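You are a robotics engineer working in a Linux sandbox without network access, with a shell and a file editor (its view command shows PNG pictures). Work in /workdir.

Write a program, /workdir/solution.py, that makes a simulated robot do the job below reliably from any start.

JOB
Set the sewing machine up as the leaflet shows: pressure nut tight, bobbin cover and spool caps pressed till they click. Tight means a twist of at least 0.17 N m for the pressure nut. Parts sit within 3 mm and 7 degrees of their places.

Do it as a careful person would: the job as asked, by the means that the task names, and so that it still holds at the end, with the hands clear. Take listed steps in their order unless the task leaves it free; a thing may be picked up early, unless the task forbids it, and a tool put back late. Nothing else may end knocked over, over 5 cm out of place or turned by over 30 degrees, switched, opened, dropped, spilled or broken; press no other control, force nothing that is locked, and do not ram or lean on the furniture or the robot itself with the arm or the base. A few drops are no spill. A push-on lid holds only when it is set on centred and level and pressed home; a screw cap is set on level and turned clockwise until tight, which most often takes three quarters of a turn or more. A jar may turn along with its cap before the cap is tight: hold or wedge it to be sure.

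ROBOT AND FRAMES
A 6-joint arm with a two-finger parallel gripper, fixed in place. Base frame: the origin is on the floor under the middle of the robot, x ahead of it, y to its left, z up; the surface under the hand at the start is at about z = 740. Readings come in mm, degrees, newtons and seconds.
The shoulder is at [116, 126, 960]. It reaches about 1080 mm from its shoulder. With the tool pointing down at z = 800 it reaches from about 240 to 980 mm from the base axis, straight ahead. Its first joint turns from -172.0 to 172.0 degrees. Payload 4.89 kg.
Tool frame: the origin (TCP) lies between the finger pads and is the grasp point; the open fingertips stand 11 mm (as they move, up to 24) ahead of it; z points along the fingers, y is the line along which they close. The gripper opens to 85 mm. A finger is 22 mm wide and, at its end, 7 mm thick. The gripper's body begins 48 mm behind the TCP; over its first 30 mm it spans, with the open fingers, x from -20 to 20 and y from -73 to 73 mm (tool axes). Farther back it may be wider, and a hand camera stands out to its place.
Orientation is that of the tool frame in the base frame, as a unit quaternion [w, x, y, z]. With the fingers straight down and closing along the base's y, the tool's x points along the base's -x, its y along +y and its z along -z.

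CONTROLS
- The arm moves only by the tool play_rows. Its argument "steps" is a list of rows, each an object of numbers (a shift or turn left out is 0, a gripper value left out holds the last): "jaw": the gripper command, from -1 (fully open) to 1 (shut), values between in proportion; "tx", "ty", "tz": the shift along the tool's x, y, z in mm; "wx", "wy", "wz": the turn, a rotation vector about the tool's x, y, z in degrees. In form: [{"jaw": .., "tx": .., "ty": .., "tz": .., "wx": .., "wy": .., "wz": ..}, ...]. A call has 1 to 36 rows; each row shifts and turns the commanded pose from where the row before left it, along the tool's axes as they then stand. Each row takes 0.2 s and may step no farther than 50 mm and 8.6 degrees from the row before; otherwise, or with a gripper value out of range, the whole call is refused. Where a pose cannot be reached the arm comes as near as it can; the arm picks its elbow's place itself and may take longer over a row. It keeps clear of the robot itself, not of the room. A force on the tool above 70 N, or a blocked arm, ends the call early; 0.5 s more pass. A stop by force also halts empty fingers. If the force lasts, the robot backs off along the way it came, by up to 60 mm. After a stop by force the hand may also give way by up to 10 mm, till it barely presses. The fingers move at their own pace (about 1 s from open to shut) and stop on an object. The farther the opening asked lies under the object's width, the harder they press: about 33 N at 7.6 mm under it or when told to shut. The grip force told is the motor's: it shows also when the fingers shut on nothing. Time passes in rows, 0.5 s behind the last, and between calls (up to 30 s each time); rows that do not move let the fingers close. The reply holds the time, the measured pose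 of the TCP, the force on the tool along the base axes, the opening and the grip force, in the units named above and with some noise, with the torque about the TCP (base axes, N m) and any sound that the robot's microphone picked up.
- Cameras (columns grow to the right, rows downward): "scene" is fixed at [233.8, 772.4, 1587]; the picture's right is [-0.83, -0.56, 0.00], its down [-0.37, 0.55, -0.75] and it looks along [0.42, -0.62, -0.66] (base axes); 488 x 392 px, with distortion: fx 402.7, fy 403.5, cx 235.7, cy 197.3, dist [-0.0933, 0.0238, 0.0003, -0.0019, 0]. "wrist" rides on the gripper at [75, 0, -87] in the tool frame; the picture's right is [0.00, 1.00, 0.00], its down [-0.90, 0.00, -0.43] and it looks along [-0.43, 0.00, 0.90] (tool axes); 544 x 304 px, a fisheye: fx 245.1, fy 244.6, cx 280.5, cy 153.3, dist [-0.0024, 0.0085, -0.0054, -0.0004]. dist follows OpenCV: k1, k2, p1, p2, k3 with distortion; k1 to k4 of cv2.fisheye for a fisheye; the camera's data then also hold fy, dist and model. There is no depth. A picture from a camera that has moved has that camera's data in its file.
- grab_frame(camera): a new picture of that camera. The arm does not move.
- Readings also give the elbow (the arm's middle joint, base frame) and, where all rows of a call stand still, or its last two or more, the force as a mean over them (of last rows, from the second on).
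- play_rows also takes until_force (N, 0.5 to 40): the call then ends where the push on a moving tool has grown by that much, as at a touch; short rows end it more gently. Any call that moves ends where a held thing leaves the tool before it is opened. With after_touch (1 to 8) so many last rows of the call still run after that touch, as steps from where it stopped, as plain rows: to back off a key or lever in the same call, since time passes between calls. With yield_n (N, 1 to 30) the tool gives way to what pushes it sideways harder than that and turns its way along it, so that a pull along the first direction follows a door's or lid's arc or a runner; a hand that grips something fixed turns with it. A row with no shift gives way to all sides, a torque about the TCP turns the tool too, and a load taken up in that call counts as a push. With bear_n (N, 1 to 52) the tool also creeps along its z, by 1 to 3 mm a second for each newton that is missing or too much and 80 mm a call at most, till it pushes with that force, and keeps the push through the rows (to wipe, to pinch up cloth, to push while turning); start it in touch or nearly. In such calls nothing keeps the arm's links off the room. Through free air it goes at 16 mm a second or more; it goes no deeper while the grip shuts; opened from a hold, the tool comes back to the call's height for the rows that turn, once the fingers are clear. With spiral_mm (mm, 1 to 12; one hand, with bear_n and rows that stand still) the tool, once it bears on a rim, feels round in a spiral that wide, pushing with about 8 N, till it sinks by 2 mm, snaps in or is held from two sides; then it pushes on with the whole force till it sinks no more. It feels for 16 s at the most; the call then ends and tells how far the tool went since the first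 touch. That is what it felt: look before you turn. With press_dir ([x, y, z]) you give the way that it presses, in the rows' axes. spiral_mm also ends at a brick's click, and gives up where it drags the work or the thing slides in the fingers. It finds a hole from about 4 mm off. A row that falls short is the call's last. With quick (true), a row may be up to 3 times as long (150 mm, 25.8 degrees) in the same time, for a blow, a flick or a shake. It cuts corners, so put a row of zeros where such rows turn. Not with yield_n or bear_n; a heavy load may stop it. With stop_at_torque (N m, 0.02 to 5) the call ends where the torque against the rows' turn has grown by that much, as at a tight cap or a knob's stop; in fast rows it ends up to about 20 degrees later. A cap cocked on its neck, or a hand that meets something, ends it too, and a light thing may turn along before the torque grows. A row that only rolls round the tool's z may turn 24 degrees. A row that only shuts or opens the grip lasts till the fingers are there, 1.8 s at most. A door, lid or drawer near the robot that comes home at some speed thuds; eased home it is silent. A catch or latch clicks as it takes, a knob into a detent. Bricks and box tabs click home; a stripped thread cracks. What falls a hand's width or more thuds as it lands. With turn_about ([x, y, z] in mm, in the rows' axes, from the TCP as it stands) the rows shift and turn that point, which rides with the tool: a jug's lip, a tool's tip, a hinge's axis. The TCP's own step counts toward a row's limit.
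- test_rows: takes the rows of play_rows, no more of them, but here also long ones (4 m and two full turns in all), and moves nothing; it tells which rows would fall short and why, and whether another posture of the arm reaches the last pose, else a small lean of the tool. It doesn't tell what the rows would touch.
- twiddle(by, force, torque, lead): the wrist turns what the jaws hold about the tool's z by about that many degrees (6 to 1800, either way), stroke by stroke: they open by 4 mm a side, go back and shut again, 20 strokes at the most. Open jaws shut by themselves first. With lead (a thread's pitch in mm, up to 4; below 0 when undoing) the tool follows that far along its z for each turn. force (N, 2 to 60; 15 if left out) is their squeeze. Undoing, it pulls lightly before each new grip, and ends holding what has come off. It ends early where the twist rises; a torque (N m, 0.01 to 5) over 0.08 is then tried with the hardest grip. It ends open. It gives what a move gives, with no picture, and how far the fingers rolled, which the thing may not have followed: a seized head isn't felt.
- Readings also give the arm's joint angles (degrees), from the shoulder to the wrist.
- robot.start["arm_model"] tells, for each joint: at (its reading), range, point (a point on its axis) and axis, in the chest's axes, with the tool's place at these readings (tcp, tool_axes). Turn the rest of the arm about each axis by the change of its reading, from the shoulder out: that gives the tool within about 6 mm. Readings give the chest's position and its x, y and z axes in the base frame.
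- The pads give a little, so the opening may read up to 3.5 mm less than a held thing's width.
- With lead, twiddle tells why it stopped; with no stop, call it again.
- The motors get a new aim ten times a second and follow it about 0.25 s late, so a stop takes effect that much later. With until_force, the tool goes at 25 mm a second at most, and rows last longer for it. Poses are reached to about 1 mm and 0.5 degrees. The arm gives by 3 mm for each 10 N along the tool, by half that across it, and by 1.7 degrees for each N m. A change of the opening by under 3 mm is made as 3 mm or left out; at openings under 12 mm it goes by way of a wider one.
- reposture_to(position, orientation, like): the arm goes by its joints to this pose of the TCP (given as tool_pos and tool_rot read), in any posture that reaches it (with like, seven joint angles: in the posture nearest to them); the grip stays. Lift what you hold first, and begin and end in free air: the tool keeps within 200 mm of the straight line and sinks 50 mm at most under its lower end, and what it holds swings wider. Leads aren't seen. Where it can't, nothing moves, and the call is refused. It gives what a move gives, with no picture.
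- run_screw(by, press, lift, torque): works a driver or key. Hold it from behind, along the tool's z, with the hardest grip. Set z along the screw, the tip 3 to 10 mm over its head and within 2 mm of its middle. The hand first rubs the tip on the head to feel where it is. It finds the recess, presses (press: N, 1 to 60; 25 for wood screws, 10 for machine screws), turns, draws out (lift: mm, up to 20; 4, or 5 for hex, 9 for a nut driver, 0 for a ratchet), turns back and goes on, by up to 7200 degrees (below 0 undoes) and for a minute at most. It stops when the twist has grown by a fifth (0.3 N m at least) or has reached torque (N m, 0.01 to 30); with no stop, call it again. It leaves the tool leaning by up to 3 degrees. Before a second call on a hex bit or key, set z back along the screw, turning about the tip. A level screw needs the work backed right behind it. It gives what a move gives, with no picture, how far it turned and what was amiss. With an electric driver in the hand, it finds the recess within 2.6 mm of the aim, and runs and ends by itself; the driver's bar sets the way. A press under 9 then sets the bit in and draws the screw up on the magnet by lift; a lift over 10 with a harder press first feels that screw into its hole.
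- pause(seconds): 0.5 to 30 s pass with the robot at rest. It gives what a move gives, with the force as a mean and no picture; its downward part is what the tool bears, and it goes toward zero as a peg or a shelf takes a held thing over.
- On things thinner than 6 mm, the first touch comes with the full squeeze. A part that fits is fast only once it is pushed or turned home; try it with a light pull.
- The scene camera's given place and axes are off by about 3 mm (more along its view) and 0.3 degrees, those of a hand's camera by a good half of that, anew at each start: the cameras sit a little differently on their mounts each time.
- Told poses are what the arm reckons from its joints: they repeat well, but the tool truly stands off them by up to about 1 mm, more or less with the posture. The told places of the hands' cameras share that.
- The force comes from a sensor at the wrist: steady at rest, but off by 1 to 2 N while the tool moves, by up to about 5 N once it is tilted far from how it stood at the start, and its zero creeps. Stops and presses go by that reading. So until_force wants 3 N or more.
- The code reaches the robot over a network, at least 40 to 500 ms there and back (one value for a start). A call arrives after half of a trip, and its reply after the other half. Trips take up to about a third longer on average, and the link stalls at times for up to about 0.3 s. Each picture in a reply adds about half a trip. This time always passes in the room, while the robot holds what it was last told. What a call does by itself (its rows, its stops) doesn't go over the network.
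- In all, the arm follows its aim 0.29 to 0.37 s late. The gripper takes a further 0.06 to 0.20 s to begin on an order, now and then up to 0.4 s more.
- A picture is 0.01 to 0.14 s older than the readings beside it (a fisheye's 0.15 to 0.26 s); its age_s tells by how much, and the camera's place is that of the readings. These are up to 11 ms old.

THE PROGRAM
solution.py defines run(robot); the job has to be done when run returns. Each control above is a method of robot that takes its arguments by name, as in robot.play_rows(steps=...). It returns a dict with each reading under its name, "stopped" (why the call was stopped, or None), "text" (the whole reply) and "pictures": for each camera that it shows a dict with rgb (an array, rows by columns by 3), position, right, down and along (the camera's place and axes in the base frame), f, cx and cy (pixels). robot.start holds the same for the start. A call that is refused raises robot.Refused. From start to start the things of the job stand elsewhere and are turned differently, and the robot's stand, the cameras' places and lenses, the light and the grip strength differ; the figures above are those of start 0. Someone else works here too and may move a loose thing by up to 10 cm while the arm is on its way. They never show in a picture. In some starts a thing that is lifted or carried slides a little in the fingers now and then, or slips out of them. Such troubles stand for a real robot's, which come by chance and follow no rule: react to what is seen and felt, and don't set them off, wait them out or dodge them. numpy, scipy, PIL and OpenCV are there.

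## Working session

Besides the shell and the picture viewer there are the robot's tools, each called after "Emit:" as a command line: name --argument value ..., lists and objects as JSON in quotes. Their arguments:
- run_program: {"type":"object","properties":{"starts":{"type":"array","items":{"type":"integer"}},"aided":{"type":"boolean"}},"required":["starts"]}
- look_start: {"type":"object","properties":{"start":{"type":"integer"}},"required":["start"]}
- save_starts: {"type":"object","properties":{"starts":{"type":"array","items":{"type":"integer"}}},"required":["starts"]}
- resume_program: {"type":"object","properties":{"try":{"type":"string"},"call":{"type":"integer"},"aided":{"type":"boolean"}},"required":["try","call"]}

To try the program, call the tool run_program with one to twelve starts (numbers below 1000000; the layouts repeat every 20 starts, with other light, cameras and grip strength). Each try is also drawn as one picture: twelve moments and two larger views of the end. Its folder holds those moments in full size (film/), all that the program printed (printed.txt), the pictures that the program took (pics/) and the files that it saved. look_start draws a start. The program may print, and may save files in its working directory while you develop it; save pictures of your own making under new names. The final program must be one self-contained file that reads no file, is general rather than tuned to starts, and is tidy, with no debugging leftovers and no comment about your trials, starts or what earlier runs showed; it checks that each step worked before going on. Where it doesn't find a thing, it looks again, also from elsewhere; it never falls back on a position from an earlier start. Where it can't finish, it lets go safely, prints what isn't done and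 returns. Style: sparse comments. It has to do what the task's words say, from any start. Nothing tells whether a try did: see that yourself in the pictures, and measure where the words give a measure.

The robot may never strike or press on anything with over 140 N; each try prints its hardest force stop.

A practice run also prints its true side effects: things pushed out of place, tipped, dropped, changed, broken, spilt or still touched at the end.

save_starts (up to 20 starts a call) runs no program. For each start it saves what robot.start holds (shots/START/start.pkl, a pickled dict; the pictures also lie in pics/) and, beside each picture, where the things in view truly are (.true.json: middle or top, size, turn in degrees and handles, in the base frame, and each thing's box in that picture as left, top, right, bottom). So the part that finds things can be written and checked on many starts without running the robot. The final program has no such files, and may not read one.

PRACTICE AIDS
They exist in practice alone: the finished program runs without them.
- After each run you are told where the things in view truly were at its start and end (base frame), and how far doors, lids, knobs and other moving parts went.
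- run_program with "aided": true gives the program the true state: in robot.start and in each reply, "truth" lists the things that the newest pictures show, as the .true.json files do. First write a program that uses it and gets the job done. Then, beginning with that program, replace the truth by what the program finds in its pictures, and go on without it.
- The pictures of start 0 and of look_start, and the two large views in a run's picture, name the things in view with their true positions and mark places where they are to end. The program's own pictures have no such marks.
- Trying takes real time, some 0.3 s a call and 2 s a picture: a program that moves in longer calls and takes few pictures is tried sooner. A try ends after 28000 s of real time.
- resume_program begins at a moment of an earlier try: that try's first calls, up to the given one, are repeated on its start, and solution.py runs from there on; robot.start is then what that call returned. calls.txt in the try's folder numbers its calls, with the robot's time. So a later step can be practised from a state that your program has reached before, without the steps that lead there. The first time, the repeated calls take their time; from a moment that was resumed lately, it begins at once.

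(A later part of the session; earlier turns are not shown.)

```bash
cd /workdir && ls -la . src runs && wc -l src/*.py
```

```text
.:
total 112
drwxr-xr-x  8 agent agent  4096 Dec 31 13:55 .
drwxr-xr-x 22 root  root   4096 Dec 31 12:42 ..
-rw-r--r--  1 agent agent   176 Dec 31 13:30 D0.npy
-rw-r--r--  1 agent agent  1906 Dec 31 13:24 dev.py
-rw-r--r--  1 agent agent  1489 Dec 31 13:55 fake.py
-rw-r--r--  1 agent agent   905 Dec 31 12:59 lay.py
-rw-r--r--  1 agent agent 19941 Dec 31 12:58 layouts.txt
-rw-r--r--  1 agent agent  2723 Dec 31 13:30 meas.py
drwxr-xr-x  2 agent agent  4096 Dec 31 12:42 pics
drwxr-xr-x  8 agent agent  4096 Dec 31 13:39 runs
drwxr-xr-x 22 agent agent  4096 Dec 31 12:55 shots
-rw-r--r--  1 agent agent 29338 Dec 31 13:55 solution.py
drwxr-xr-x  2 agent agent  4096 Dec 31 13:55 src
drwxr-xr-x  3 agent agent  4096 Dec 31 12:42 start0
-rw-r--r--  1 agent agent  3067 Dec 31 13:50 t.py
drwxr-xr-x  2 agent agent  4096 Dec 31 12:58 v

runs:
total 32
drwxr-xr-x 8 agent agent 4096 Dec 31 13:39 .
drwxr-xr-x 8 agent agent 4096 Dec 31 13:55 ..
drwxr-xr-x 3 agent agent 4096 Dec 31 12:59 002_start1
drwxr-xr-x 4 agent agent 4096 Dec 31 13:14 003_start0
drwxr-xr-x 4 agent agent 4096 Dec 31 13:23 004_start0
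drwxr-xr-x 4 agent agent 4096 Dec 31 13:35 005_start11
drwxr-xr-x 4 agent agent 4096 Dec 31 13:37 006_start11
drwxr-xr-x 4 agent agent 4096 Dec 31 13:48 007_start11

src:
total 56
drwxr-xr-x 2 agent agent  4096 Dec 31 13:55 .
drwxr-xr-x 8 agent agent  4096 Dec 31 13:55 ..
-rw-r--r-- 1 agent agent  6118 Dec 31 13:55 arm.py
-rw-r--r-- 1 agent agent  2965 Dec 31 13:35 arm0.py
-rw-r--r-- 1 agent agent  1442 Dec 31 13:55 devlog.py
-rw-r--r-- 1 agent agent  4135 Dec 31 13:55 geo.py
-rw-r--r-- 1 agent agent  4140 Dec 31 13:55 plan.py
-rw-r--r-- 1 agent agent 11217 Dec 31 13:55 shapes.py
-rw-r--r-- 1 agent agent  2286 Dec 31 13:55 x1.py
  130 src/arm.py
   67 src/arm0.py
   22 src/devlog.py
  127 src/geo.py
   93 src/plan.py
  253 src/shapes.py
   42 src/x1.py
  734 total
```

```bash
cd /workdir && cat src/geo.py src/devlog.py src/shapes.py
```

```text
import copy
from dataclasses import dataclass
from functools import cached_property, lru_cache
from itertools import product

import cv2
import numpy as np
from scipy import ndimage, optimize
from scipy.spatial.transform import Rotation

AHEAD, LEFT, UP = np.eye(3)


def norm(v):
    return np.sqrt(np.einsum("...i,...i", v, v))


def unit(v):
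    v = np.asarray(v, float)
    return v / np.maximum(norm(v), 1e-12)[..., None]


def rot(axis, degrees):
    return turned(unit(axis) * np.radians(degrees))


def down(yaw):
    """Tool pointing down; at yaw 0 the hand camera is on the -x side."""
    return rot(UP, yaw) @ np.diag([-1.0, 1.0, -1.0])


def angle(a, b):
    return np.degrees(np.arccos(np.clip(np.dot(a, b), -1, 1)))


def swing(axis):
    """The shortest turn that takes UP to the axis, as a rotation vector."""
    side = np.cross(UP, axis)
    return np.radians(angle(UP, axis)) * (unit(side) if side.any() else np.array([0.0, 1.0, 0.0]))


def turned(vector):
    return cv2.Rodrigues(np.asarray(vector, float))[0]


class Pose:
    def __init__(self, p=(0, 0, 0), R=np.eye(3)):
        self.p, self.R = np.array(p, float), R

    def __call__(self, points):
        return np.asarray(points, float) @ self.R.T + self.p

    def __matmul__(self, other):
        return Pose(self(other.p), self.R @ other.R)

    def __add__(self, shift):
        return Pose(self.p + shift, self.R)

    @property
    def axis(self):
        return self.R[:, 2]

    @property
    def inverse(self):
        return Pose(-self.p @ self.R, self.R.T)

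    def local(self, points):
        return (np.asarray(points, float) - self.p) @ self.R

    def gap(self, other):
        cosine = (np.trace(self.R.T @ other.R) - 1) / 2
        return norm(self.p - other.p), np.degrees(np.arccos(np.clip(cosine, -1, 1)))


class View:
    """A picture with its camera."""

    def __init__(self, pic):
        self.rgb = pic.get("rgb")
        self.pos = np.array(pic["position"], float)
        u, _, vt = np.linalg.svd(np.array([pic["right"], pic["down"], pic["along"]], float).T)
        self.axes = u @ vt
        self.focal = np.array([pic["f"], pic.get("fy", pic["f"])], float)
        self.centre = np.array([pic["cx"], pic["cy"]], float)
        self.dist = np.array(pic["dist"], float)
        self.fisheye = pic["model"] == "fisheye"

    def project(self, points):
        q = (np.asarray(points, float) - self.pos) @ self.axes
        k = self.dist
        if self.fisheye:
            r = np.maximum(np.hypot(q[..., 0], q[..., 1]), 1e-9)
            t = np.arctan2(r, q[..., 2])
            s = t * t
            gain = t * (1 + s * (k[0] + s * (k[1] + s * (k[2] + s * k[3])))) / r
            xy = q[..., :2] * gain[..., None]
        else:
            x, y = q[..., 0] / q[..., 2], q[..., 1] / q[..., 2]
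            s = x * x + y * y
            g = 1 + s * (k[0] + s * (k[1] + s * k[4]))
            xy = np.stack([x * g + 2 * k[2] * x * y + k[3] * (s + 2 * x * x),
                           y * g + k[2] * (s + 2 * y * y) + 2 * k[3] * x * y], -1)
        return xy * self.focal + self.centre

    def rays(self, pixels):
        xy = (np.asarray(pixels, float) - self.centre) / self.focal
        k = self.dist
        if self.fisheye:
            r = np.maximum(np.hypot(xy[..., 0], xy[..., 1]), 1e-9)
            t = r
            for _ in range(6):
                s = t * t
                t = r / (1 + s * (k[0] + s * (k[1] + s * (k[2] + s * k[3]))))
            q = np.concatenate([xy * (np.sin(t) / r)[..., None], np.cos(t)[..., None]], -1)
        else:
            x, y = xy[..., 0], xy[..., 1]
            for _ in range(8):
                s = x * x + y * y
                g = 1 + s * (k[0] + s * (k[1] + s * k[4]))
                x, y = ((xy[..., 0] - 2 * k[2] * x * y - k[3] * (s + 2 * x * x)) / g,
                        (xy[..., 1] - k[2] * (s + 2 * y * y) - 2 * k[3] * x * y) / g)
            q = unit(np.stack([x, y, np.ones_like(x)], -1))
        return q @ self.axes.T

    def on_level(self, pixels, z):
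        d = self.rays(pixels)
        return self.pos + d * ((z - self.pos[2]) / d[..., 2])[..., None]


import pickle, time
_S = dict(n=0, calls=0, truth=None)
def LOG(what, arm=None, reply=None, *more):
    if what == "reply":
        _S["calls"] += 1
        extra = {k: v for k, v in reply.items() if k not in ("text", "truth", "pictures", "tool_pos", "tool_rot", "contact_force", "moment", "grip_width", "grip_force", "time", "joint angles", "elbow", "chest position", "chest axes", "arm_model", "stopped", "mean force") and "allow" not in k and "stopped in" not in k}
        print("   .%d t%.0f" % (_S["calls"] - 1, reply["time"]), reply["tool_pos"], "F", reply["contact_force"], "w", reply["grip_width"], reply["grip_force"], (reply["stopped"] or "").split("; the comm")[0].replace("the force on the tool changed by as much as was asked", "touch"), extra or "")
    elif what == "look":
        _S["calls"] += 1
        _S["n"] += 1
        _S["truth"] = reply.get("truth")
        r = {k: v for k, v in arm.reply.items() if k not in ("pictures", "truth")}
        r["truth"] = reply.get("truth")
        r["correction"] = arm.correction
        pic = dict(list(reply["pictures"].values())[0])
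        pic["rgb"] = cv2.imencode(".png", pic["rgb"])[1]
        pickle.dump((r, pic), open("s%03d.pkl" % _S["n"], "wb"))
        print("   pic", _S["n"], "cpu %.0f" % time.process_time())
    else:
        print("  >", what, *[np.round(m, 2) if isinstance(m, (float, np.ndarray, tuple)) else m for m in (arm, reply, *more) if m is not None])


# ---------------------------------------------------------------- shapes

SKIN = 0.08


def slab(start, step, low, high):
    step = np.where(abs(step) < 1e-9, 1e-9, step)
    a, b = (low - start) / step, (high - start) / step
    return np.minimum(a, b), np.maximum(a, b)


def line(a, b, pitch):
    a, b = np.asarray(a, float), np.asarray(b, float)
    n = int(np.clip(norm(b - a) / pitch, 1, 50))
    return a + (b - a) * ((np.arange(n) + 0.5) / n)[:, None], np.tile(unit(b - a), (n, 1))


def spokes(count):
    a = np.arange(count) * 2 * np.pi / count
    return np.stack([np.cos(a), np.sin(a), 0 * a], 1)


def joined(pieces):
    return [np.concatenate(column) for column in zip(*pieces)]


class Box:
    def __init__(self, x, y, z, paint=None):
        self.low, self.high = np.sort(np.array([x, y, z], float)).T
        self.paint = paint

    def distance(self, points):
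        q = np.maximum(self.low - points, points - self.high)
        return norm(np.maximum(q, 0)) + np.minimum(q.max(-1), 0)

    def blocks(self, points, eye):
        a, b = slab(points, eye - points, self.low + SKIN, self.high - SKIN)
        return np.maximum(a.max(-1), 0) < np.minimum(b.min(-1), 1)

    @cached_property
    def rims(self):
        corners = np.array(list(product(*zip(self.low, self.high))))
        return joined(line(corners[i], corners[i + k], 1.8) for i in range(8) for k in (1, 2, 4) if not i & k)

    def edges(self, eye):
        return self.rims

    def skin(self, pitch, inset=0.0):
        faces = []
        for k in range(3):
            spans = [np.linspace(a + inset, b - inset, int((b - a) / pitch) + 2) for a, b in zip(self.low, self.high)]
            spans[k] = self.low[k], self.high[k]
            faces += product(*spans)
        return np.unique(faces, axis=0)


class Tube:
    """An upright cylinder; a bore goes down to `floor` above its foot, or right through."""

    def __init__(self, radius, z, paint=None, bore=0, floor=-1, at=(0, 0)):
        self.radius, self.z, self.paint, self.bore, self.floor = radius, z, paint, bore, floor
        self.at = np.array([*at, 0.0])

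    def distance(self, points):
        a = norm(points[..., :2] - self.at[:2]) - self.radius
        b = np.maximum(self.z[0] - points[..., 2], points[..., 2] - self.z[1])
        return np.hypot(np.maximum(a, 0), np.maximum(b, 0)) + np.minimum(np.maximum(a, b), 0)

    def blocks(self, points, eye):
        p, d = points - self.at, eye - points
        square = np.maximum(d[:, 0] ** 2 + d[:, 1] ** 2, 1e-9)
        middle = -(p[:, 0] * d[:, 0] + p[:, 1] * d[:, 1]) / square

        def span(radius, low, high):
            half = np.sqrt(np.maximum(middle ** 2 - (p[:, 0] ** 2 + p[:, 1] ** 2 - radius ** 2) / square, 0))
            a, b = slab(p[:, 2], d[:, 2], low, high)
            return np.maximum(np.maximum(a, middle - half), 0), np.minimum(np.minimum(b, middle + half), 1)

        enter, leave = span(self.radius - SKIN, self.z[0] + SKIN, self.z[1] - SKIN)
        if not self.bore:
            return enter < leave
        a, b = span(self.bore + SKIN, self.z[0] + self.floor - SKIN, self.z[1] + 1)
        return (enter < leave) & ((enter < a) | (leave > b))

    @cached_property
    def rims(self):
        circles = [(self.radius, z) for z in self.z]
        if self.bore:
            circles += [(self.bore, self.z[1]), (self.bore, self.z[0] + max(self.floor, 0))]
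        rings = [(r, z, spokes(int(np.clip(4 * r, 20, 56)))) for r, z in circles]
        return joined((self.at + r * out + UP * z, np.cross(UP, out)) for r, z, out in rings)

    def edges(self, eye):
        x, y, _ = eye - self.at
        spread = np.arccos(self.radius / max(np.hypot(x, y), self.radius))
        sides = [self.at + self.radius * np.array([np.cos(a), np.sin(a), 0])
                 for a in np.arctan2(y, x) + np.array([-spread, spread])]
        return joined([self.rims] + [line(s + UP * self.z[0], s + UP * self.z[1], 1.5) for s in sides])

    def skin(self, pitch, inset=0.0):
        def steps(a, b):
            return np.linspace(a + inset, b - inset, int((b - a) / pitch) + 2) if b - a > 2 * inset else []

        rings = [(self.radius, z) for z in steps(*self.z)] + list(product(steps(self.bore, self.radius), self.z))
        return np.concatenate([self.at + UP * z + r * spokes(int(2 * np.pi * r / pitch) + 3) for r, z in rings])


class Solid:
    """A union of pieces; those without paint hide and obstruct but aren't looked for."""

    def __init__(self, *pieces):
        self.pieces = pieces
        self.painted = [piece for piece in pieces if piece.paint]

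    def distance(self, points):
        return np.min([piece.distance(points) for piece in self.pieces], 0)

    def blocks(self, points, eye):
        return np.any([piece.blocks(points, eye) for piece in self.pieces], 0)

    def outline(self, eye):
        points, tangents = joined(piece.edges(eye) for piece in self.painted)
        seen = ~self.blocks(points, eye)
        return points[seen], tangents[seen]

    @cached_property
    def hull(self):
        return np.concatenate([piece.skin(5) for piece in self.pieces])

    @cached_property
    def coat(self):
        skins = [(piece.skin(2.2, 0.9), piece.paint) for piece in self.painted]
        return joined((points, np.full(len(points), paint, object)) for points, paint in skins)


def fingertip(opening):
    """How far the fingertips stand ahead of the TCP."""
    return np.sqrt(57.5 ** 2 - (opening / 2 - 5.5) ** 2) - 33


@lru_cache(None)
def fingers(opening):
    half, tip = opening / 2, fingertip(opening)
    sizes = [(11, half, half + 7.5, tip - 37.5, tip), (8, half + 7, half + 13.5, tip - 40, tip - 6),
             (19, half, half + 31, tip - 60, tip - 39), (20, 0.6 * half, 52 + half / 2, -50, tip - 52),
             (20, 0, 64 + half / 4, -92, -46)]
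    return Solid(*[Box((-x, x), (side * a, side * b), (c, d)) for x, a, b, c, d in sizes for side in (-1, 1)])


@lru_cache(None)
def hand_points(opening):
    """Points on the hand, with the room that each is to keep."""
    body = [Tube(38, (-190, -95)), Box((-55, -33), (-14, 14), (-117, -80)), Box((38, 97), (-14, 14), (-118, -80))]
    grain = [(4, 0.5)] * 2 + [(6, 1)] * 2 + [(11, 4)] * 6 + [(12, 5)] * 3
    skins = [(piece.skin(pitch), room) for piece, (pitch, room) in zip([*fingers(opening).pieces, *body], grain)]
    return joined((points, np.full(len(points), float(room))) for points, room in skins)


# The board's and the machine's frames: origin in the middle of the mat, x to the rear, y toward the needle.
TABLE_Z = -10
PIN_HOLDERS = (-40, -385), (40, -385)
FELT_STANDS = (-85, -245), (-85, -315)
MAT = Box((-150, 150), (-430, 430), (TABLE_Z, 0), "mat")
BOARD = Solid(MAT, Tube(2.5, (0, 6), at=(86, 245)),
              *[Tube(10.5, (0, 16), "wood", bore=3.4, floor=1, at=at) for at in PIN_HOLDERS],
              *[Tube(9, (0, 9), at=at) for at in FELT_STANDS],
              *[Box((x - 3, x + 3), (310, 350), (0, 8), "wood") for x in (14, 46)])
RACE, STUD, HEAD_PIN, WHEEL_PIN, WINDER = [(8, y) for y in (127, 59, -7, -65, -121)]
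BED_Z = 38.5
MACHINE = Solid(
    Box((-95, 95), (-177, 177), (0, 30), "walnut"), Box((-83, 83), (-165, 165), (30, 36)),
    Box((-83, 83), (-165, 102), (30, BED_Z)), Box((-83, -19), (102, 165), (30, BED_Z)),
    Box((35, 83), (102, 165), (30, BED_Z)), Box((-19, 35), (152, 165), (30, BED_Z)),
    Tube(20, (33, 36.05), "steel", at=RACE),
    Tube(43, (36, 62), at=(8, -113)), Tube(31, (36, 200), at=(8, -113)), Box((-38, 8), (-130, -96), (68, 102)),
    Box((-14, 30), (-113, 40), (160, 208)), Box((-14, 30), (39, 81), (104, 212)), Box((-34, 8), (45, 72), (125, 195)),
    Box((-42, 58), (-180, -155), (135, 235)), Box((-5, 21), (-160, -130), (172, 198)),
    Tube(3, (212, 245), "steel", at=STUD),
    *[Tube(13.5, (200, 221), "black", bore=3.2, floor=7, at=at) for at in (HEAD_PIN, WHEEL_PIN)],
    Tube(11.2, (198, 217), "steel", at=WINDER), Tube(3, (217, 230), at=WINDER))
LEAFLET = Solid(Box((0, 3), (-210, 210), (0, 300), "white"))


@dataclass(eq=False)
class Kind:
    """A sort of part, standing on its foot at the origin."""
    name: str
    solid: Solid
    key: str  # the paint it is spotted by
    width: float  # across the band that the fingers take
    band: tuple
    anchors: tuple  # heights on its axis to bring between the pads
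    reversible: bool = True
    round: bool = True

    @cached_property
    def height(self):
        return self.solid.hull[:, 2].max()

    @cached_property
    def radius(self):
        return norm(self.solid.hull[:, :2]).max()

    def middle(self, pose):
        return pose(UP * self.height / 2)

    def flipped(self, pose):
        return pose @ Pose(UP * self.height, rot(LEFT, 180))


def reel(radius, height, flange, paint, core, core_paint, bore):
    return Solid(Tube(radius, (0, flange), paint, bore), Tube(core, (flange, height - flange), core_paint, bore),
                 Tube(radius, (height - flange, height), paint, bore))


CASE = Kind("bobbin case", Solid(Tube(16, (0, 14), "black", 11, 2)), "black", 32, (0, 14), (11, 7), reversible=False)
FULL_BOBBIN = Kind("full bobbin", reel(10.3, 11.7, 1.2, "steel", 9.8, "teal", 3), "steel", 20.6, (0, 11.7), (9, 6))
EMPTY_BOBBIN = Kind("empty bobbin", reel(10.3, 11.7, 1.2, "steel", 4.5, "steel", 3), "steel", 20.6, (0, 11.7), (6,))
COVER = Kind("bobbin cover", Solid(Box((-24, 24), (-26, 26), (0, 2.5), "steel"),
                                   Box((-5.5, 5.5), (-13, 13), (2.5, 13), "steel")),
             "steel", 26, (3, 13), (9,), reversible=False, round=False)
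SPRING = Kind("presser spring", Solid(Tube(6, (0, 20), "steel", 4.4)), "steel", 12, (0, 20), (14, 10))
NUT = Kind("pressure nut", Solid(Tube(12.4, (0, 14), "brass", 3)), "brass", 24.8, (0, 14), (8,))
PIN = Kind("spool pin", Solid(Tube(3, (0, 72), "steel")), "steel", 6, (30, 72), (62, 54))
FELT = Kind("spool felt", Solid(Tube(14, (0, 4), "red", 3.7)), "red", 28, (0, 4), (2,))
TEAL_SPOOL, PINK_SPOOL = [Kind(paint + " spool", reel(15, 43, 3.5, "wood", 14, paint, 3.7), paint, 29.5, (0, 43), (31, 22))
                          for paint in ("teal", "pink")]
CAP = Kind("spool cap", Solid(Tube(13.5, (0, 3), "white", 3.2), Tube(6.8, (3, 15), "white")),
           "white", 14, (3, 15), (10,), reversible=False)


@dataclass(eq=False)
class Step:
    kind: Kind
    at: tuple
    entry: float  # height of the part's foot where it meets its seat
    release: float  # where the fingers let go
    home: float
    push: float = 0
    clicks: bool = False


STEPS = [Step(CASE, RACE, 36, 31, 22), Step(FULL_BOBBIN, RACE, 36, 32, 24),
         Step(COVER, RACE, 39, 36, 36, push=38, clicks=True),
         Step(SPRING, STUD, 245, 213, 212), Step(NUT, STUD, 245, 240, 232),
         Step(EMPTY_BOBBIN, WINDER, 230, 217, 217, push=16),
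         *[Step(PIN, at, 221, 207, 207, push=30) for at in (HEAD_PIN, WHEEL_PIN)],
         *[Step(FELT, at, 279, 224, 221) for at in (HEAD_PIN, WHEEL_PIN)],
         Step(TEAL_SPOOL, HEAD_PIN, 279, 226, 225), Step(PINK_SPOOL, WHEEL_PIN, 279, 226, 225),
         *[Step(CAP, at, 279, 268.5, 268.5, push=26, clicks=True) for at in (HEAD_PIN, WHEEL_PIN)]]
KINDS = list(dict.fromkeys(step.kind for step in STEPS))
```

```bash
cd /workdir && cat src/arm.py src/plan.py src/x1.py fake.py dev.py
```

```text
# ---------------------------------------------------------------- the arm

class Setback(Exception):
    """A step went wrong in a way that another attempt may mend."""


class Links:
    """Where the arm's links lie for a tool pose, elbow up and wrist outward."""

    def __init__(self, start):
        model = start["arm_model"]
        point, axis = np.array(model["point"]), np.array(model["axis"])
        self.chest = Pose(start["chest position"], np.array(start["chest axes"]).T)
        self.base = np.array([*point[0, :2], point[1, 2]])
        self.sideways = (point - self.base) @ axis[1]
        flat = point - np.outer(self.sideways, axis[1])
        self.upper, self.fore = norm(flat[3] - flat[1]), norm(flat[4] - flat[3])
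        self.wrist = abs((point[6] - point[5]) @ axis[5])
        self.hand = abs((model["tcp"] - point[5]) @ axis[6])

    def solve(self, pose):
        """The tool's heading by its joints, and spheres on the links; None beyond easy reach."""
        tool = self.chest.inverse @ pose
        hub = tool.p - self.hand * tool.axis - self.base
        if norm(hub[:2]) < 250:
            return None
        bearing = np.arctan2(hub[1], hub[0]) - np.arcsin(self.sideways[5] / norm(hub[:2]))
        out, side, _ = turned(UP * bearing).T
        forward = unit(np.cross(tool.axis, side))
        inner = hub - self.wrist * forward
        reach = np.hypot(inner @ out, inner[2])
        roll = np.degrees(np.arctan2(tool.R[:, 1] @ forward, -tool.R[:, 0] @ forward))
        if not 215 < reach < self.upper + self.fore - 8 or abs(roll) > 168 or abs(tool.axis @ side) > 0.85:
            return None
        rise = np.arctan2(inner[2], inner @ out) + np.arccos(
            (self.upper ** 2 + reach ** 2 - self.fore ** 2) / (2 * self.upper * reach))
        elbow = self.upper * (np.cos(rise) * out + np.sin(rise) * UP) + self.sideways[3] * side
        outer = inner + (self.sideways[4] - self.sideways[5]) * side
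        limbs = [(elbow, outer, 16), (outer - 22 * side, inner, 8), (inner - 22 * forward, hub + 8 * forward, 7),
                 (hub - 22 * tool.axis, hub + 40 * tool.axis, 4), (elbow - 15 * UP, elbow + 150 * side - 15 * UP, 5)]
        spheres = np.concatenate([a + np.outer(np.arange(n) / (n - 1), b - a) for a, b, n in limbs])
        return np.degrees(bearing) - roll, self.chest(spheres + self.base)

    def between(self, a, b, step, turn=8.0):
        """Poses from a (left out) to b, turning the way that the last joint allows."""
        ends = []
        for pose in a, b:
            lean = swing(-pose.axis)
            x = turned(-lean) @ pose.R[:, 0]
            yaw = np.degrees(np.arctan2(-x[1], -x[0]))
            solved = self.solve(pose)
            near = solved[0] if solved else np.degrees(np.arctan2(pose.p[1], pose.p[0])) - 12
            ends.append(np.array([*pose.p, *lean, near + (yaw - near + 180) % 360 - 180]))
        change = ends[1] - ends[0]
        count = int(max(norm(change[:3]) / step, (np.degrees(norm(change[3:6])) + abs(change[6])) / turn)) + 1
        return [Pose(s[:3], turned(s[3:6]) @ down(s[6])) for s in np.linspace(*ends, count + 1)[1:]]


class Arm:
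    def __init__(self, robot):
        self.robot = robot
        self.links = Links(robot.start)
        self.sounds = ""
        self.read(robot.start)
        self.aim = self.pose
        self.jaw = -1.0
        camera = View(robot.start["pictures"]["wrist"])
        self.mounts = [self.pose.inverse @ Pose(camera.pos, camera.axes)]
        self.correction = np.zeros(6)

    def read(self, reply):
        self.reply = reply
        self.pose = Pose(reply["tool_pos"], Rotation.from_quat(np.roll(reply["tool_rot"], -1)).as_matrix())
        self.opening = reply["grip_width"]
        self.force = np.array(reply["contact_force"])
        self.sounds += str(reply.get("heard", ""))
        LOG("reply", self, reply)  # DEV
        return reply["stopped"]

    def play(self, poses, rest=0, **options):
        """Run through the poses, a row each; returns why it stopped early, or None."""
        poses = poses + poses[-1:] * rest
        for first in range(0, len(poses), 36):
            rows = []
            for pose in poses[first:first + 36]:
                change = self.aim.inverse @ pose
                values = [*change.p, *Rotation.from_matrix(change.R).as_rotvec(degrees=True), self.jaw]
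                rows.append(dict(zip(("tx", "ty", "tz", "wx", "wy", "wz", "jaw"), map(float, values))))
                self.aim = pose
            stopped = self.read(self.robot.play_rows(steps=rows, **options))
            off, askew = self.aim.gap(self.pose)
            if stopped or off > 4 + 0.5 * norm(self.force) or askew > 3:
                self.aim = self.pose
                return stopped or "the arm fell short"
        return None

    def follow(self, waypoints, step=45, rest=2):
        poses = []
        for a, b in zip([self.aim] + waypoints, waypoints):
            poses += self.links.between(a, b, step) + [b]
        stopped = self.play(poses, rest)
        if stopped:
            raise Setback(stopped)

    def feel(self, shift, force, step=2.0):
        """Move straight until the push has grown by the force; returns whether it has."""
        stopped = self.play(self.links.between(self.aim, self.aim + shift, step), until_force=force)
        if stopped and "force" not in stopped:
            raise Setback(stopped)
        return bool(stopped)

    def open_to(self, opening, wait=True):
        self.jaw = float(np.clip(1 - opening / 42.5, -1, 1))
        if wait:
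            self.read(self.robot.play_rows(steps=[{"jaw": self.jaw}, {}]))

    def look(self):
        """A hand-camera picture; its camera also tells the tool's pose more finely than the readings."""
        reply = self.robot.grab_frame(camera="wrist")
        view = View(reply["pictures"]["wrist"])
        view.tool = Pose(view.pos, view.axes) @ MOUNT.inverse
        view.opening = self.opening
        self.aim = view.tool
        LOG("look", self, reply)  # DEV
        return view


MOUNT = Pose((75, 0, -87), rot(LEFT, -25.5) @ rot(UP, 90))


# ---------------------------------------------------------------- planning

@dataclass(eq=False)
class Part:
    kind: Kind
    pose: Pose
    score: float = 0.0
    seated: bool = False

    @property
    def middle(self):
        return self.kind.middle(self.pose)


class World:
    """What stands where, and how the arm gets round it."""

    def __init__(self, links, board):
        self.links = links
        self.board = self.machine = board
        self.leaflet = board @ Pose((165, 260, TABLE_Z), rot(LEFT, 30))
        self.parts = []

    def room(self, tool, opening, target=None, held=None):
        """Room to spare round the arm in mm; below 0 where it would touch something."""
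        solved = self.links.solve(tool)
        if solved is None:
            return -99.0
        points, keep = hand_points(round(opening))
        points, keep = joined([(tool(points), keep), (solved[1], np.full(len(solved[1]), 50.0))])
        if held:
            load = (tool @ held.pose)(held.kind.solid.hull)
            points, keep = joined([(points, keep), (load, np.full(len(load), 1.0))])
        flat = self.board.local(points)
        low = flat[:, 2] - keep < 25
        if low.any():
            flat, margin = flat[low], keep[low]
            clutter = np.where((MAT.distance(flat) > 60) & (margin > 1), 25, 0)
            if (np.minimum(BOARD.distance(flat), flat[:, 2] - TABLE_Z - clutter) < margin).any():
                return -1.0
        room = (LEAFLET.distance(self.leaflet.local(points)) - keep).min() - 8
        room = min(room, (MACHINE.distance(self.machine.local(points)) - keep).min())
        for part in self.parts:
            near = norm(points - part.middle) - keep < 60
            if room >= 0 and near.any():
                gap = (part.kind.solid.distance(part.pose.local(points[near])) - keep[near]).min()
                if part is not target:
                    room = min(room, gap - (0 if part.seated else 2.5))
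                elif gap < 0:
                    return gap
        return room

    def route(self, start, goal, opening, target=None, held=None):
        """Waypoints from start to goal, or None."""
        ends = [self.room(pose, opening, target, held) for pose in (start, goal)]

        def clear(a, b):
            for pose in self.links.between(a, b, 18, 12):
                wanted = min(14, *[min(room, 14) - 1 + 0.08 * max(norm(pose.p - end.p) - 40, 0)
                                   for room, end in zip(ends, (start, goal))])
                if self.room(pose, opening, target, held) < max(wanted, min(ends[0] - 1, 0)):
                    return False
            return True

        def climb(pose, z):
            rise = max(z - pose.p[2], 0)
            inward = unit((self.links.chest(self.links.base) - pose.p) * [1, 1, 0])
            upright = turned(-swing(-pose.axis)) @ pose.R
            for straight, pull, R in product((rise, min(rise, 100), min(rise, 30)), (0, 70, 150), (pose.R, upright)):
                way = [pose + UP * straight, Pose(pose.p + UP * rise + inward * pull, R)]
                if all(map(self.links.solve, way)) and clear(pose, way[0]) and clear(*way):
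                    return way
            return None

        if norm((start.p - goal.p)[:2]) < 130 and clear(start, goal):
            return [goal]
        for height in 140, 215, 300, 350, 410:
            up, back = [climb(pose, self.board.p[2] + height) for pose in (start, goal)]
            if up and back and clear(up[1], back[1]):
                way = [start, *up, *back[::-1], goal]
                return [b for a, b in zip(way, way[1:]) if max(a.gap(b)) > 0.01]
        return None

    def viewpoints(self, point, heading=0, heights=(70, 100, 140, 200, 300)):
        """Tool poses that show the point from nearby, the best first."""
        turns = sorted(range(-150, 181, 30), key=abs)
        for height, pitch, turn in product(heights, (0, 15, -15, 30), turns):
            R = self.board.R @ down(heading + turn) @ rot(LEFT, -pitch)
            tool = Pose(point - R[:, 2] * height, R)
            if self.room(tool, 85) > 8:
                yield tool


def run(robot):
    a = Arm(robot)
    T = {}
    def note(truth):
        for t in truth or []:
            T[t["name"], t["centre"][0] // 9 if t["name"].startswith("spool") else 0, t["centre"][1] // 9 if t["name"].startswith("spool") else 0] = t
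    note(robot.start["truth"])
    pickle.dump(robot.start, open("start.pkl", "wb"))
    f = [t for t in T.values() if t["name"] == "spool felt"]
    R = rot(UP, f[0]["yaw"] + 90)
    B = Pose(np.mean([t["centre"] for t in f], 0) - R @ [-85, -280, 11], R)
    w = World(a.links, B)
    def parts():
        w.parts = [Part(k, Pose(np.array(t["centre"]) - UP * k.height / 2)) for t in T.values() for k in KINDS if k.name == t["name"]]
    def go(tool, op=85):
        parts()
        if w.room(tool, 85) < 0:
            print("no room", B.local(tool.p)); return False
        way = w.route(a.aim, tool, 85)
        if way is None:
            print("no route", B.local(tool.p)); return False
        a.open_to(op, False)
        a.follow(way); a.look(); note(_S["truth"])
        return True
    print(robot.test_rows(steps=[{"tx": -2000}]))
    print(robot.test_rows(steps=[{"tx": -20}]))
    for x, y, z, yaw, pitch in [(-60, 320, 215, 0, 0), (70, 320, 215, 0, 0), (60, 90, 300, -90, 0), (8, 20, 285, -90, 25), (8, -10, 285, 0, -20), (8, -70, 285, 0, 25), (8, -60, 285, 90, 0), (70, -130, 300, 90, 0), (90, -350, 215, 0, 0), (-60, -350, 215, 0, 0), (-115, 0, 215, 0, 0)]:
        go(B @ Pose((x, y, z), down(yaw) @ rot(LEFT, -pitch))) or go(B @ Pose((x - 80, y, z + 20), down(yaw) @ rot(LEFT, -pitch)))
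    print("survey", _S["n"], [(B.local(t["centre"]).round(), t["yaw"] - f[0]["yaw"], t["size"], t["tilt"]) for t in T.values() if "leaflet" in t["name"] or "tray" in t["name"]])
    seen = set()
    for p in sorted(w.parts, key=lambda p: B.local(p.middle)[1]):
        if p.kind in (PIN, FELT) and p.kind in seen:
            continue
        seen.add(p.kind)
        top = p.middle + UP * max(0, p.kind.height / 2 - 10)
        for heading, hs, op in ((0, (70, 100, 140, 200, 300), 85), (60, (52, 70, 100, 140, 200, 300), p.kind.width + 16)):
            for tool in w.viewpoints(top, heading, hs):
                if go(tool, op):
                    print("PART", _S["n"], p.kind.name, "|", *p.middle)
                    break
import pickle,numpy as np,json,sys
from scipy.spatial.transform import Rotation
class Fake:
    class Refused(Exception): pass
    def __init__(s,n):
        s.start=pickle.load(open(f'/workdir/shots/{n}/start.pkl','rb'))
        T={}
        for c in ('scene','wrist'):
            for t in json.load(open(f'/workdir/shots/{n}/pics/000_{c}.true.json'))['things']: T[t['name'],tuple(t['centre'])]=t
        s.start['truth']=list(T.values()); s.p=np.array(s.start['tool_pos']); s.R=Rotation.from_quat(np.roll(s.start['tool_rot'],-1)).as_matrix(); s.t=0
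    def test_rows(s,steps): return {}
    def play_rows(s,steps,**k):
        assert len(steps)<=36
        for r in steps:
            t=np.array([r.get(k,0) for k in('tx','ty','tz')]); w=np.array([r.get(k,0) for k in('wx','wy','wz')])
            assert np.linalg.norm(t)<=50 and np.linalg.norm(w)<=8.6,r
            s.p=s.p+s.R@t; s.R=s.R@Rotation.from_rotvec(w,degrees=True).as_matrix(); s.t+=.2
        s.t+=.8
        return dict(s.start,tool_pos=s.p.round(1).tolist(),tool_rot=np.roll(Rotation.from_matrix(s.R).as_quat(),1),time=s.t)
    def grab_frame(s,camera):
        from solution import MOUNT
        A=s.R@MOUNT.R
        return dict(truth=s.start['truth'],pictures=dict(wrist=dict(s.start['pictures']['wrist'],position=s.p+s.R@MOUNT.p,right=A[:,0],down=A[:,1],along=A[:,2])))
if __name__=='__main__':
    import os,solution; os.makedirs('/tmp/f',exist_ok=True); os.chdir('/tmp/f')
    solution.run(Fake(int(sys.argv[1])))
import sys,json,pickle,glob,os
sys.path.insert(0,'/workdir/src')
from geo import *
np.set_printoptions(precision=2,suppress=True,linewidth=160)
def load(path):
    p=json.load(open(path.replace('.png','.json'))); p['rgb']=cv2.imread(path)[...,::-1].copy(); return View(p)
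def tri(obs):
    A=np.zeros((3,3));b=np.zeros(3)
    for v,px in obs:
        d=v.rays(px);P=np.eye(3)-np.outer(d,d);A+=P;b+=P@v.pos
    x=np.linalg.solve(A,b)
    return x,[float(np.linalg.norm(v.project(x)-px).round(2)) for v,px in obs]
def sheet(ims,cols,out,scale=1,labels=None):
    ims=[cv2.resize(np.ascontiguousarray(i),None,fx=scale,fy=scale,interpolation=cv2.INTER_CUBIC if scale>1 else cv2.INTER_AREA) for i in ims]
    h=max(i.shape[0] for i in ims);w=max(i.shape[1] for i in ims)
    S=np.zeros((h*((len(ims)+cols-1)//cols),w*cols,3),np.uint8)
    for k,i in enumerate(ims):
        if i.ndim==2:i=np.dstack([i]*3)
        if labels: cv2.putText(i,str(labels[k]),(3,14),0,0.5,(255,255,0),1)
        S[k//cols*h:k//cols*h+i.shape[0],k%cols*w:k%cols*w+i.shape[1]]=i
    cv2.imwrite(out,S[...,::-1])
def lp(f):
    r,p=pickle.load(open(f,'rb')); v=View(p); v.r=r; v.tp=np.array(r['tool_pos']); v.tR=Rotation.from_quat(np.roll(r['tool_rot'],-1)).as_matrix(); return v
def ortho(v,o,ex,ey,xr,yr,res,grid=10):
    X,Y=np.meshgrid(np.arange(xr[0],xr[1],res),np.arange(yr[0],yr[1],res))
    px=v.project(o+X[...,None]*np.array(ex)+Y[...,None]*np.array(ey)).astype(np.float32)
    im=cv2.remap(v.rgb,px[...,0],px[...,1],cv2.INTER_CUBIC)
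    im=(255*(im/255.)**.7).astype(np.uint8)
    if grid:
        for x in range(int(np.ceil(xr[0]/grid))*grid,int(xr[1]),grid):
            for y in range(int(np.ceil(yr[0]/grid))*grid,int(yr[1]),grid):
                cv2.circle(im,(int(round((x-xr[0])/res)),int(round((y-yr[0])/res))),2 if x%(5*grid)==0 and y%(5*grid)==0 else 1,(255,0,0) if x==0 or y==0 else (0,255,255),-1)
    return im
```

Emit:
run_program --starts '[22,25,26]' --aided true

```text
start 22: the program crashed; ended at 0 s after 1 calls; force stops 0; side effects: none; picture: runs/008_start22/film.png
truly, at the start (base frame, mm): bobbin case middle [528.0, 438.0, 755.0], turned 66.0 degrees; full bobbin middle [540.0, 375.0, 756.0], turned -144.0 degrees; empty bobbin middle [712.0, 320.0, 756.0], turned 139.0 degrees; presser spring middle [720.0, 529.0, 760.0], turned -85.0 degrees; spool felt middle [598.0, -135.0, 761.0], turned -90.0 degrees; teal spool middle [801.0, -160.0, 771.0], turned -136.0 degrees; spool felt middle [598.0, -205.0, 761.0], turned -90.0 degrees; pink spool middle [809.0, -294.0, 771.0], turned 32.0 degrees; bobbin cover middle [687.0, 425.0, 763.0], turned 137.0 degrees; pressure nut middle [598.0, 503.0, 757.0], turned -100.0 degrees; spool cap middle [601.0, -257.0, 757.0], turned -8.0 degrees; spool cap middle [711.0, -150.0, 757.0], turned 167.0 degrees
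truly, at the end (base frame, mm): bobbin case middle [528.0, 438.0, 755.0], turned 66.0 degrees; full bobbin middle [540.0, 375.0, 756.0], turned -144.0 degrees; empty bobbin middle [712.0, 320.0, 756.0], turned 139.0 degrees; presser spring middle [720.0, 529.0, 760.0], turned -85.0 degrees; spool felt middle [598.0, -135.0, 761.0], turned -90.0 degrees; teal spool middle [801.0, -160.0, 771.0], turned -136.0 degrees; spool felt middle [598.0, -205.0, 761.0], turned -90.0 degrees; pink spool middle [809.0, -294.0, 771.0], turned 32.0 degrees; bobbin cover middle [687.0, 425.0, 763.0], turned 137.0 degrees; pressure nut middle [598.0, 503.0, 757.0], turned -100.0 degrees; spool cap middle [601.0, -257.0, 757.0], turned -8.0 degrees; spool cap middle [711.0, -150.0, 757.0], turned 167.0 degrees
   .0 t0 [468.6, -287.2, 1201.1] F [0.0, 0.0, 0.0] w 85.1 0.1  
Traceback (most recent call last):
  File "solution.py", line 652, in run
    print(robot.test_rows(steps=[{"tx": -2000}]))
          ~~~~~~~~~~~~~~~^^^^^^^^^^^^^^^^^^^^^^^
Refused: -2000 is not a number from -1500 to 1500

start 25: the program crashed; ended at 1 s after 1 calls; force stops 0; side effects: none; picture: runs/008_start25/film.png
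truly, at the start (base frame, mm): bobbin case middle [485.0, -188.0, 753.0], turned -104.0 degrees; full bobbin middle [692.0, -363.0, 756.0], turned -59.0 degrees; empty bobbin middle [644.0, -334.0, 756.0], turned 174.0 degrees; spool pin middle [211.0, -741.0, 786.0], turned -135.0 degrees; spool felt middle [221.0, -554.0, 761.0], turned -135.0 degrees; teal spool middle [315.0, -752.0, 771.0], turned -111.0 degrees; spool pin middle [154.0, -684.0, 786.0], turned -135.0 degrees; spool felt middle [172.0, -603.0, 761.0], turned -135.0 degrees; pink spool middle [159.0, -795.0, 755.0], turned -40.0 degrees; bobbin cover middle [723.0, -312.0, 756.0], turned 164.0 degrees; pressure nut middle [827.0, -235.0, 757.0], turned 112.0 degrees; spool cap middle [274.0, -688.0, 757.0], turned 163.0 degrees; spool cap middle [540.0, -561.0, 757.0], turned 18.0 degrees; sewing machine middle [454.0, -442.0, 872.0], turned -135.0 degrees
truly, at the end (base frame, mm): bobbin case middle [485.0, -188.0, 753.0], turned -104.0 degrees; full bobbin middle [692.0, -363.0, 756.0], turned -59.0 degrees; empty bobbin middle [644.0, -334.0, 756.0], turned 174.0 degrees; spool pin middle [211.0, -741.0, 786.0], turned -135.0 degrees; spool felt middle [221.0, -554.0, 761.0], turned -135.0 degrees; teal spool middle [315.0, -752.0, 771.0], turned -111.0 degrees; spool pin middle [154.0, -684.0, 786.0], turned -135.0 degrees; spool felt middle [172.0, -603.0, 761.0], turned -135.0 degrees; pink spool middle [159.0, -795.0, 755.0], turned -40.0 degrees; bobbin cover middle [723.0, -312.0, 756.0], turned 164.0 degrees; pressure nut middle [827.0, -235.0, 757.0], turned 112.0 degrees; spool cap middle [274.0, -688.0, 757.0], turned 163.0 degrees; spool cap middle [540.0, -561.0, 757.0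], turned 18.0 degrees; sewing machine middle [454.0, -442.0, 872.0], turned -135.0 degrees
   .0 t0 [113.3, -422.4, 1162.9] F [0.0, 0.0, 0.0] w 85.1 0.1  
Traceback (most recent call last):
  File "solution.py", line 652, in run
    print(robot.test_rows(steps=[{"tx": -2000}]))
          ~~~~~~~~~~~~~~~^^^^^^^^^^^^^^^^^^^^^^^
Refused: -2000 is not a number from -1500 to 1500

start 26: the program crashed; ended at 0 s after 1 calls; force stops 0; side effects: none; picture: runs/008_start26/film.png
truly, at the start (base frame, mm): bobbin case middle [631.0, -249.0, 757.0], turned -56.0 degrees; full bobbin middle [469.0, -200.0, 750.0], turned 56.0 degrees; empty bobbin middle [364.0, -306.0, 751.0], turned 101.0 degrees; presser spring middle [668.0, -309.0, 760.0], turned 147.0 degrees; spool pin middle [176.0, -776.0, 786.0], turned -135.0 degrees; spool felt middle [186.0, -589.0, 761.0], turned -135.0 degrees; teal spool middle [158.0, -535.0, 771.0], turned -4.0 degrees; spool pin middle [119.0, -720.0, 786.0], turned -135.0 degrees; spool felt middle [137.0, -638.0, 761.0], turned -135.0 degrees; pink spool middle [330.0, -771.0, 771.0], turned 74.0 degrees; bobbin cover middle [566.0, -150.0, 756.0], turned -73.0 degrees; pressure nut middle [721.0, -344.0, 757.0], turned 2.0 degrees; spool cap middle [248.0, -689.0, 757.0], turned 5.0 degrees; spool cap middle [43.0, -696.0, 757.0], turned 132.0 degrees; sewing machine middle [418.0, -477.0, 872.0], turned -135.0 degrees
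truly, at the end (base frame, mm): bobbin case middle [631.0, -249.0, 757.0], turned -56.0 degrees; full bobbin middle [469.0, -200.0, 750.0], turned 56.0 degrees; empty bobbin middle [364.0, -306.0, 751.0], turned 101.0 degrees; presser spring middle [668.0, -309.0, 760.0], turned 147.0 degrees; spool pin middle [176.0, -776.0, 786.0], turned -135.0 degrees; spool felt middle [186.0, -589.0, 761.0], turned -135.0 degrees; teal spool middle [158.0, -535.0, 771.0], turned -4.0 degrees; spool pin middle [119.0, -720.0, 786.0], turned -135.0 degrees; spool felt middle [137.0, -638.0, 761.0], turned -135.0 degrees; pink spool middle [330.0, -771.0, 771.0], turned 74.0 degrees; bobbin cover middle [566.0, -150.0, 756.0], turned -73.0 degrees; pressure nut middle [721.0, -344.0, 757.0], turned 2.0 degrees; spool cap middle [248.0, -689.0, 757.0], turned 5.0 degrees; spool cap middle [43.0, -696.0, 757.0], turned 132.0 degrees; sewing machine middle [418.0, -477.0, 872.0], turned -135.0 degrees
   .0 t0 [150.5, -538.2, 1164.6] F [0.0, 0.0, 0.0] w 85.3 0.1  
Traceback (most recent call last):
  File "solution.py", line 652, in run
    print(robot.test_rows(steps=[{"tx": -2000}]))
          ~~~~~~~~~~~~~~~^^^^^^^^^^^^^^^^^^^^^^^
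Refused: -2000 is not a number from -1500 to 1500
```

```bash
ls /workdir/runs
```

```text
002_start1
003_start0
004_start0
005_start11
006_start11
007_start11
008_start22
008_start25
008_start26
```

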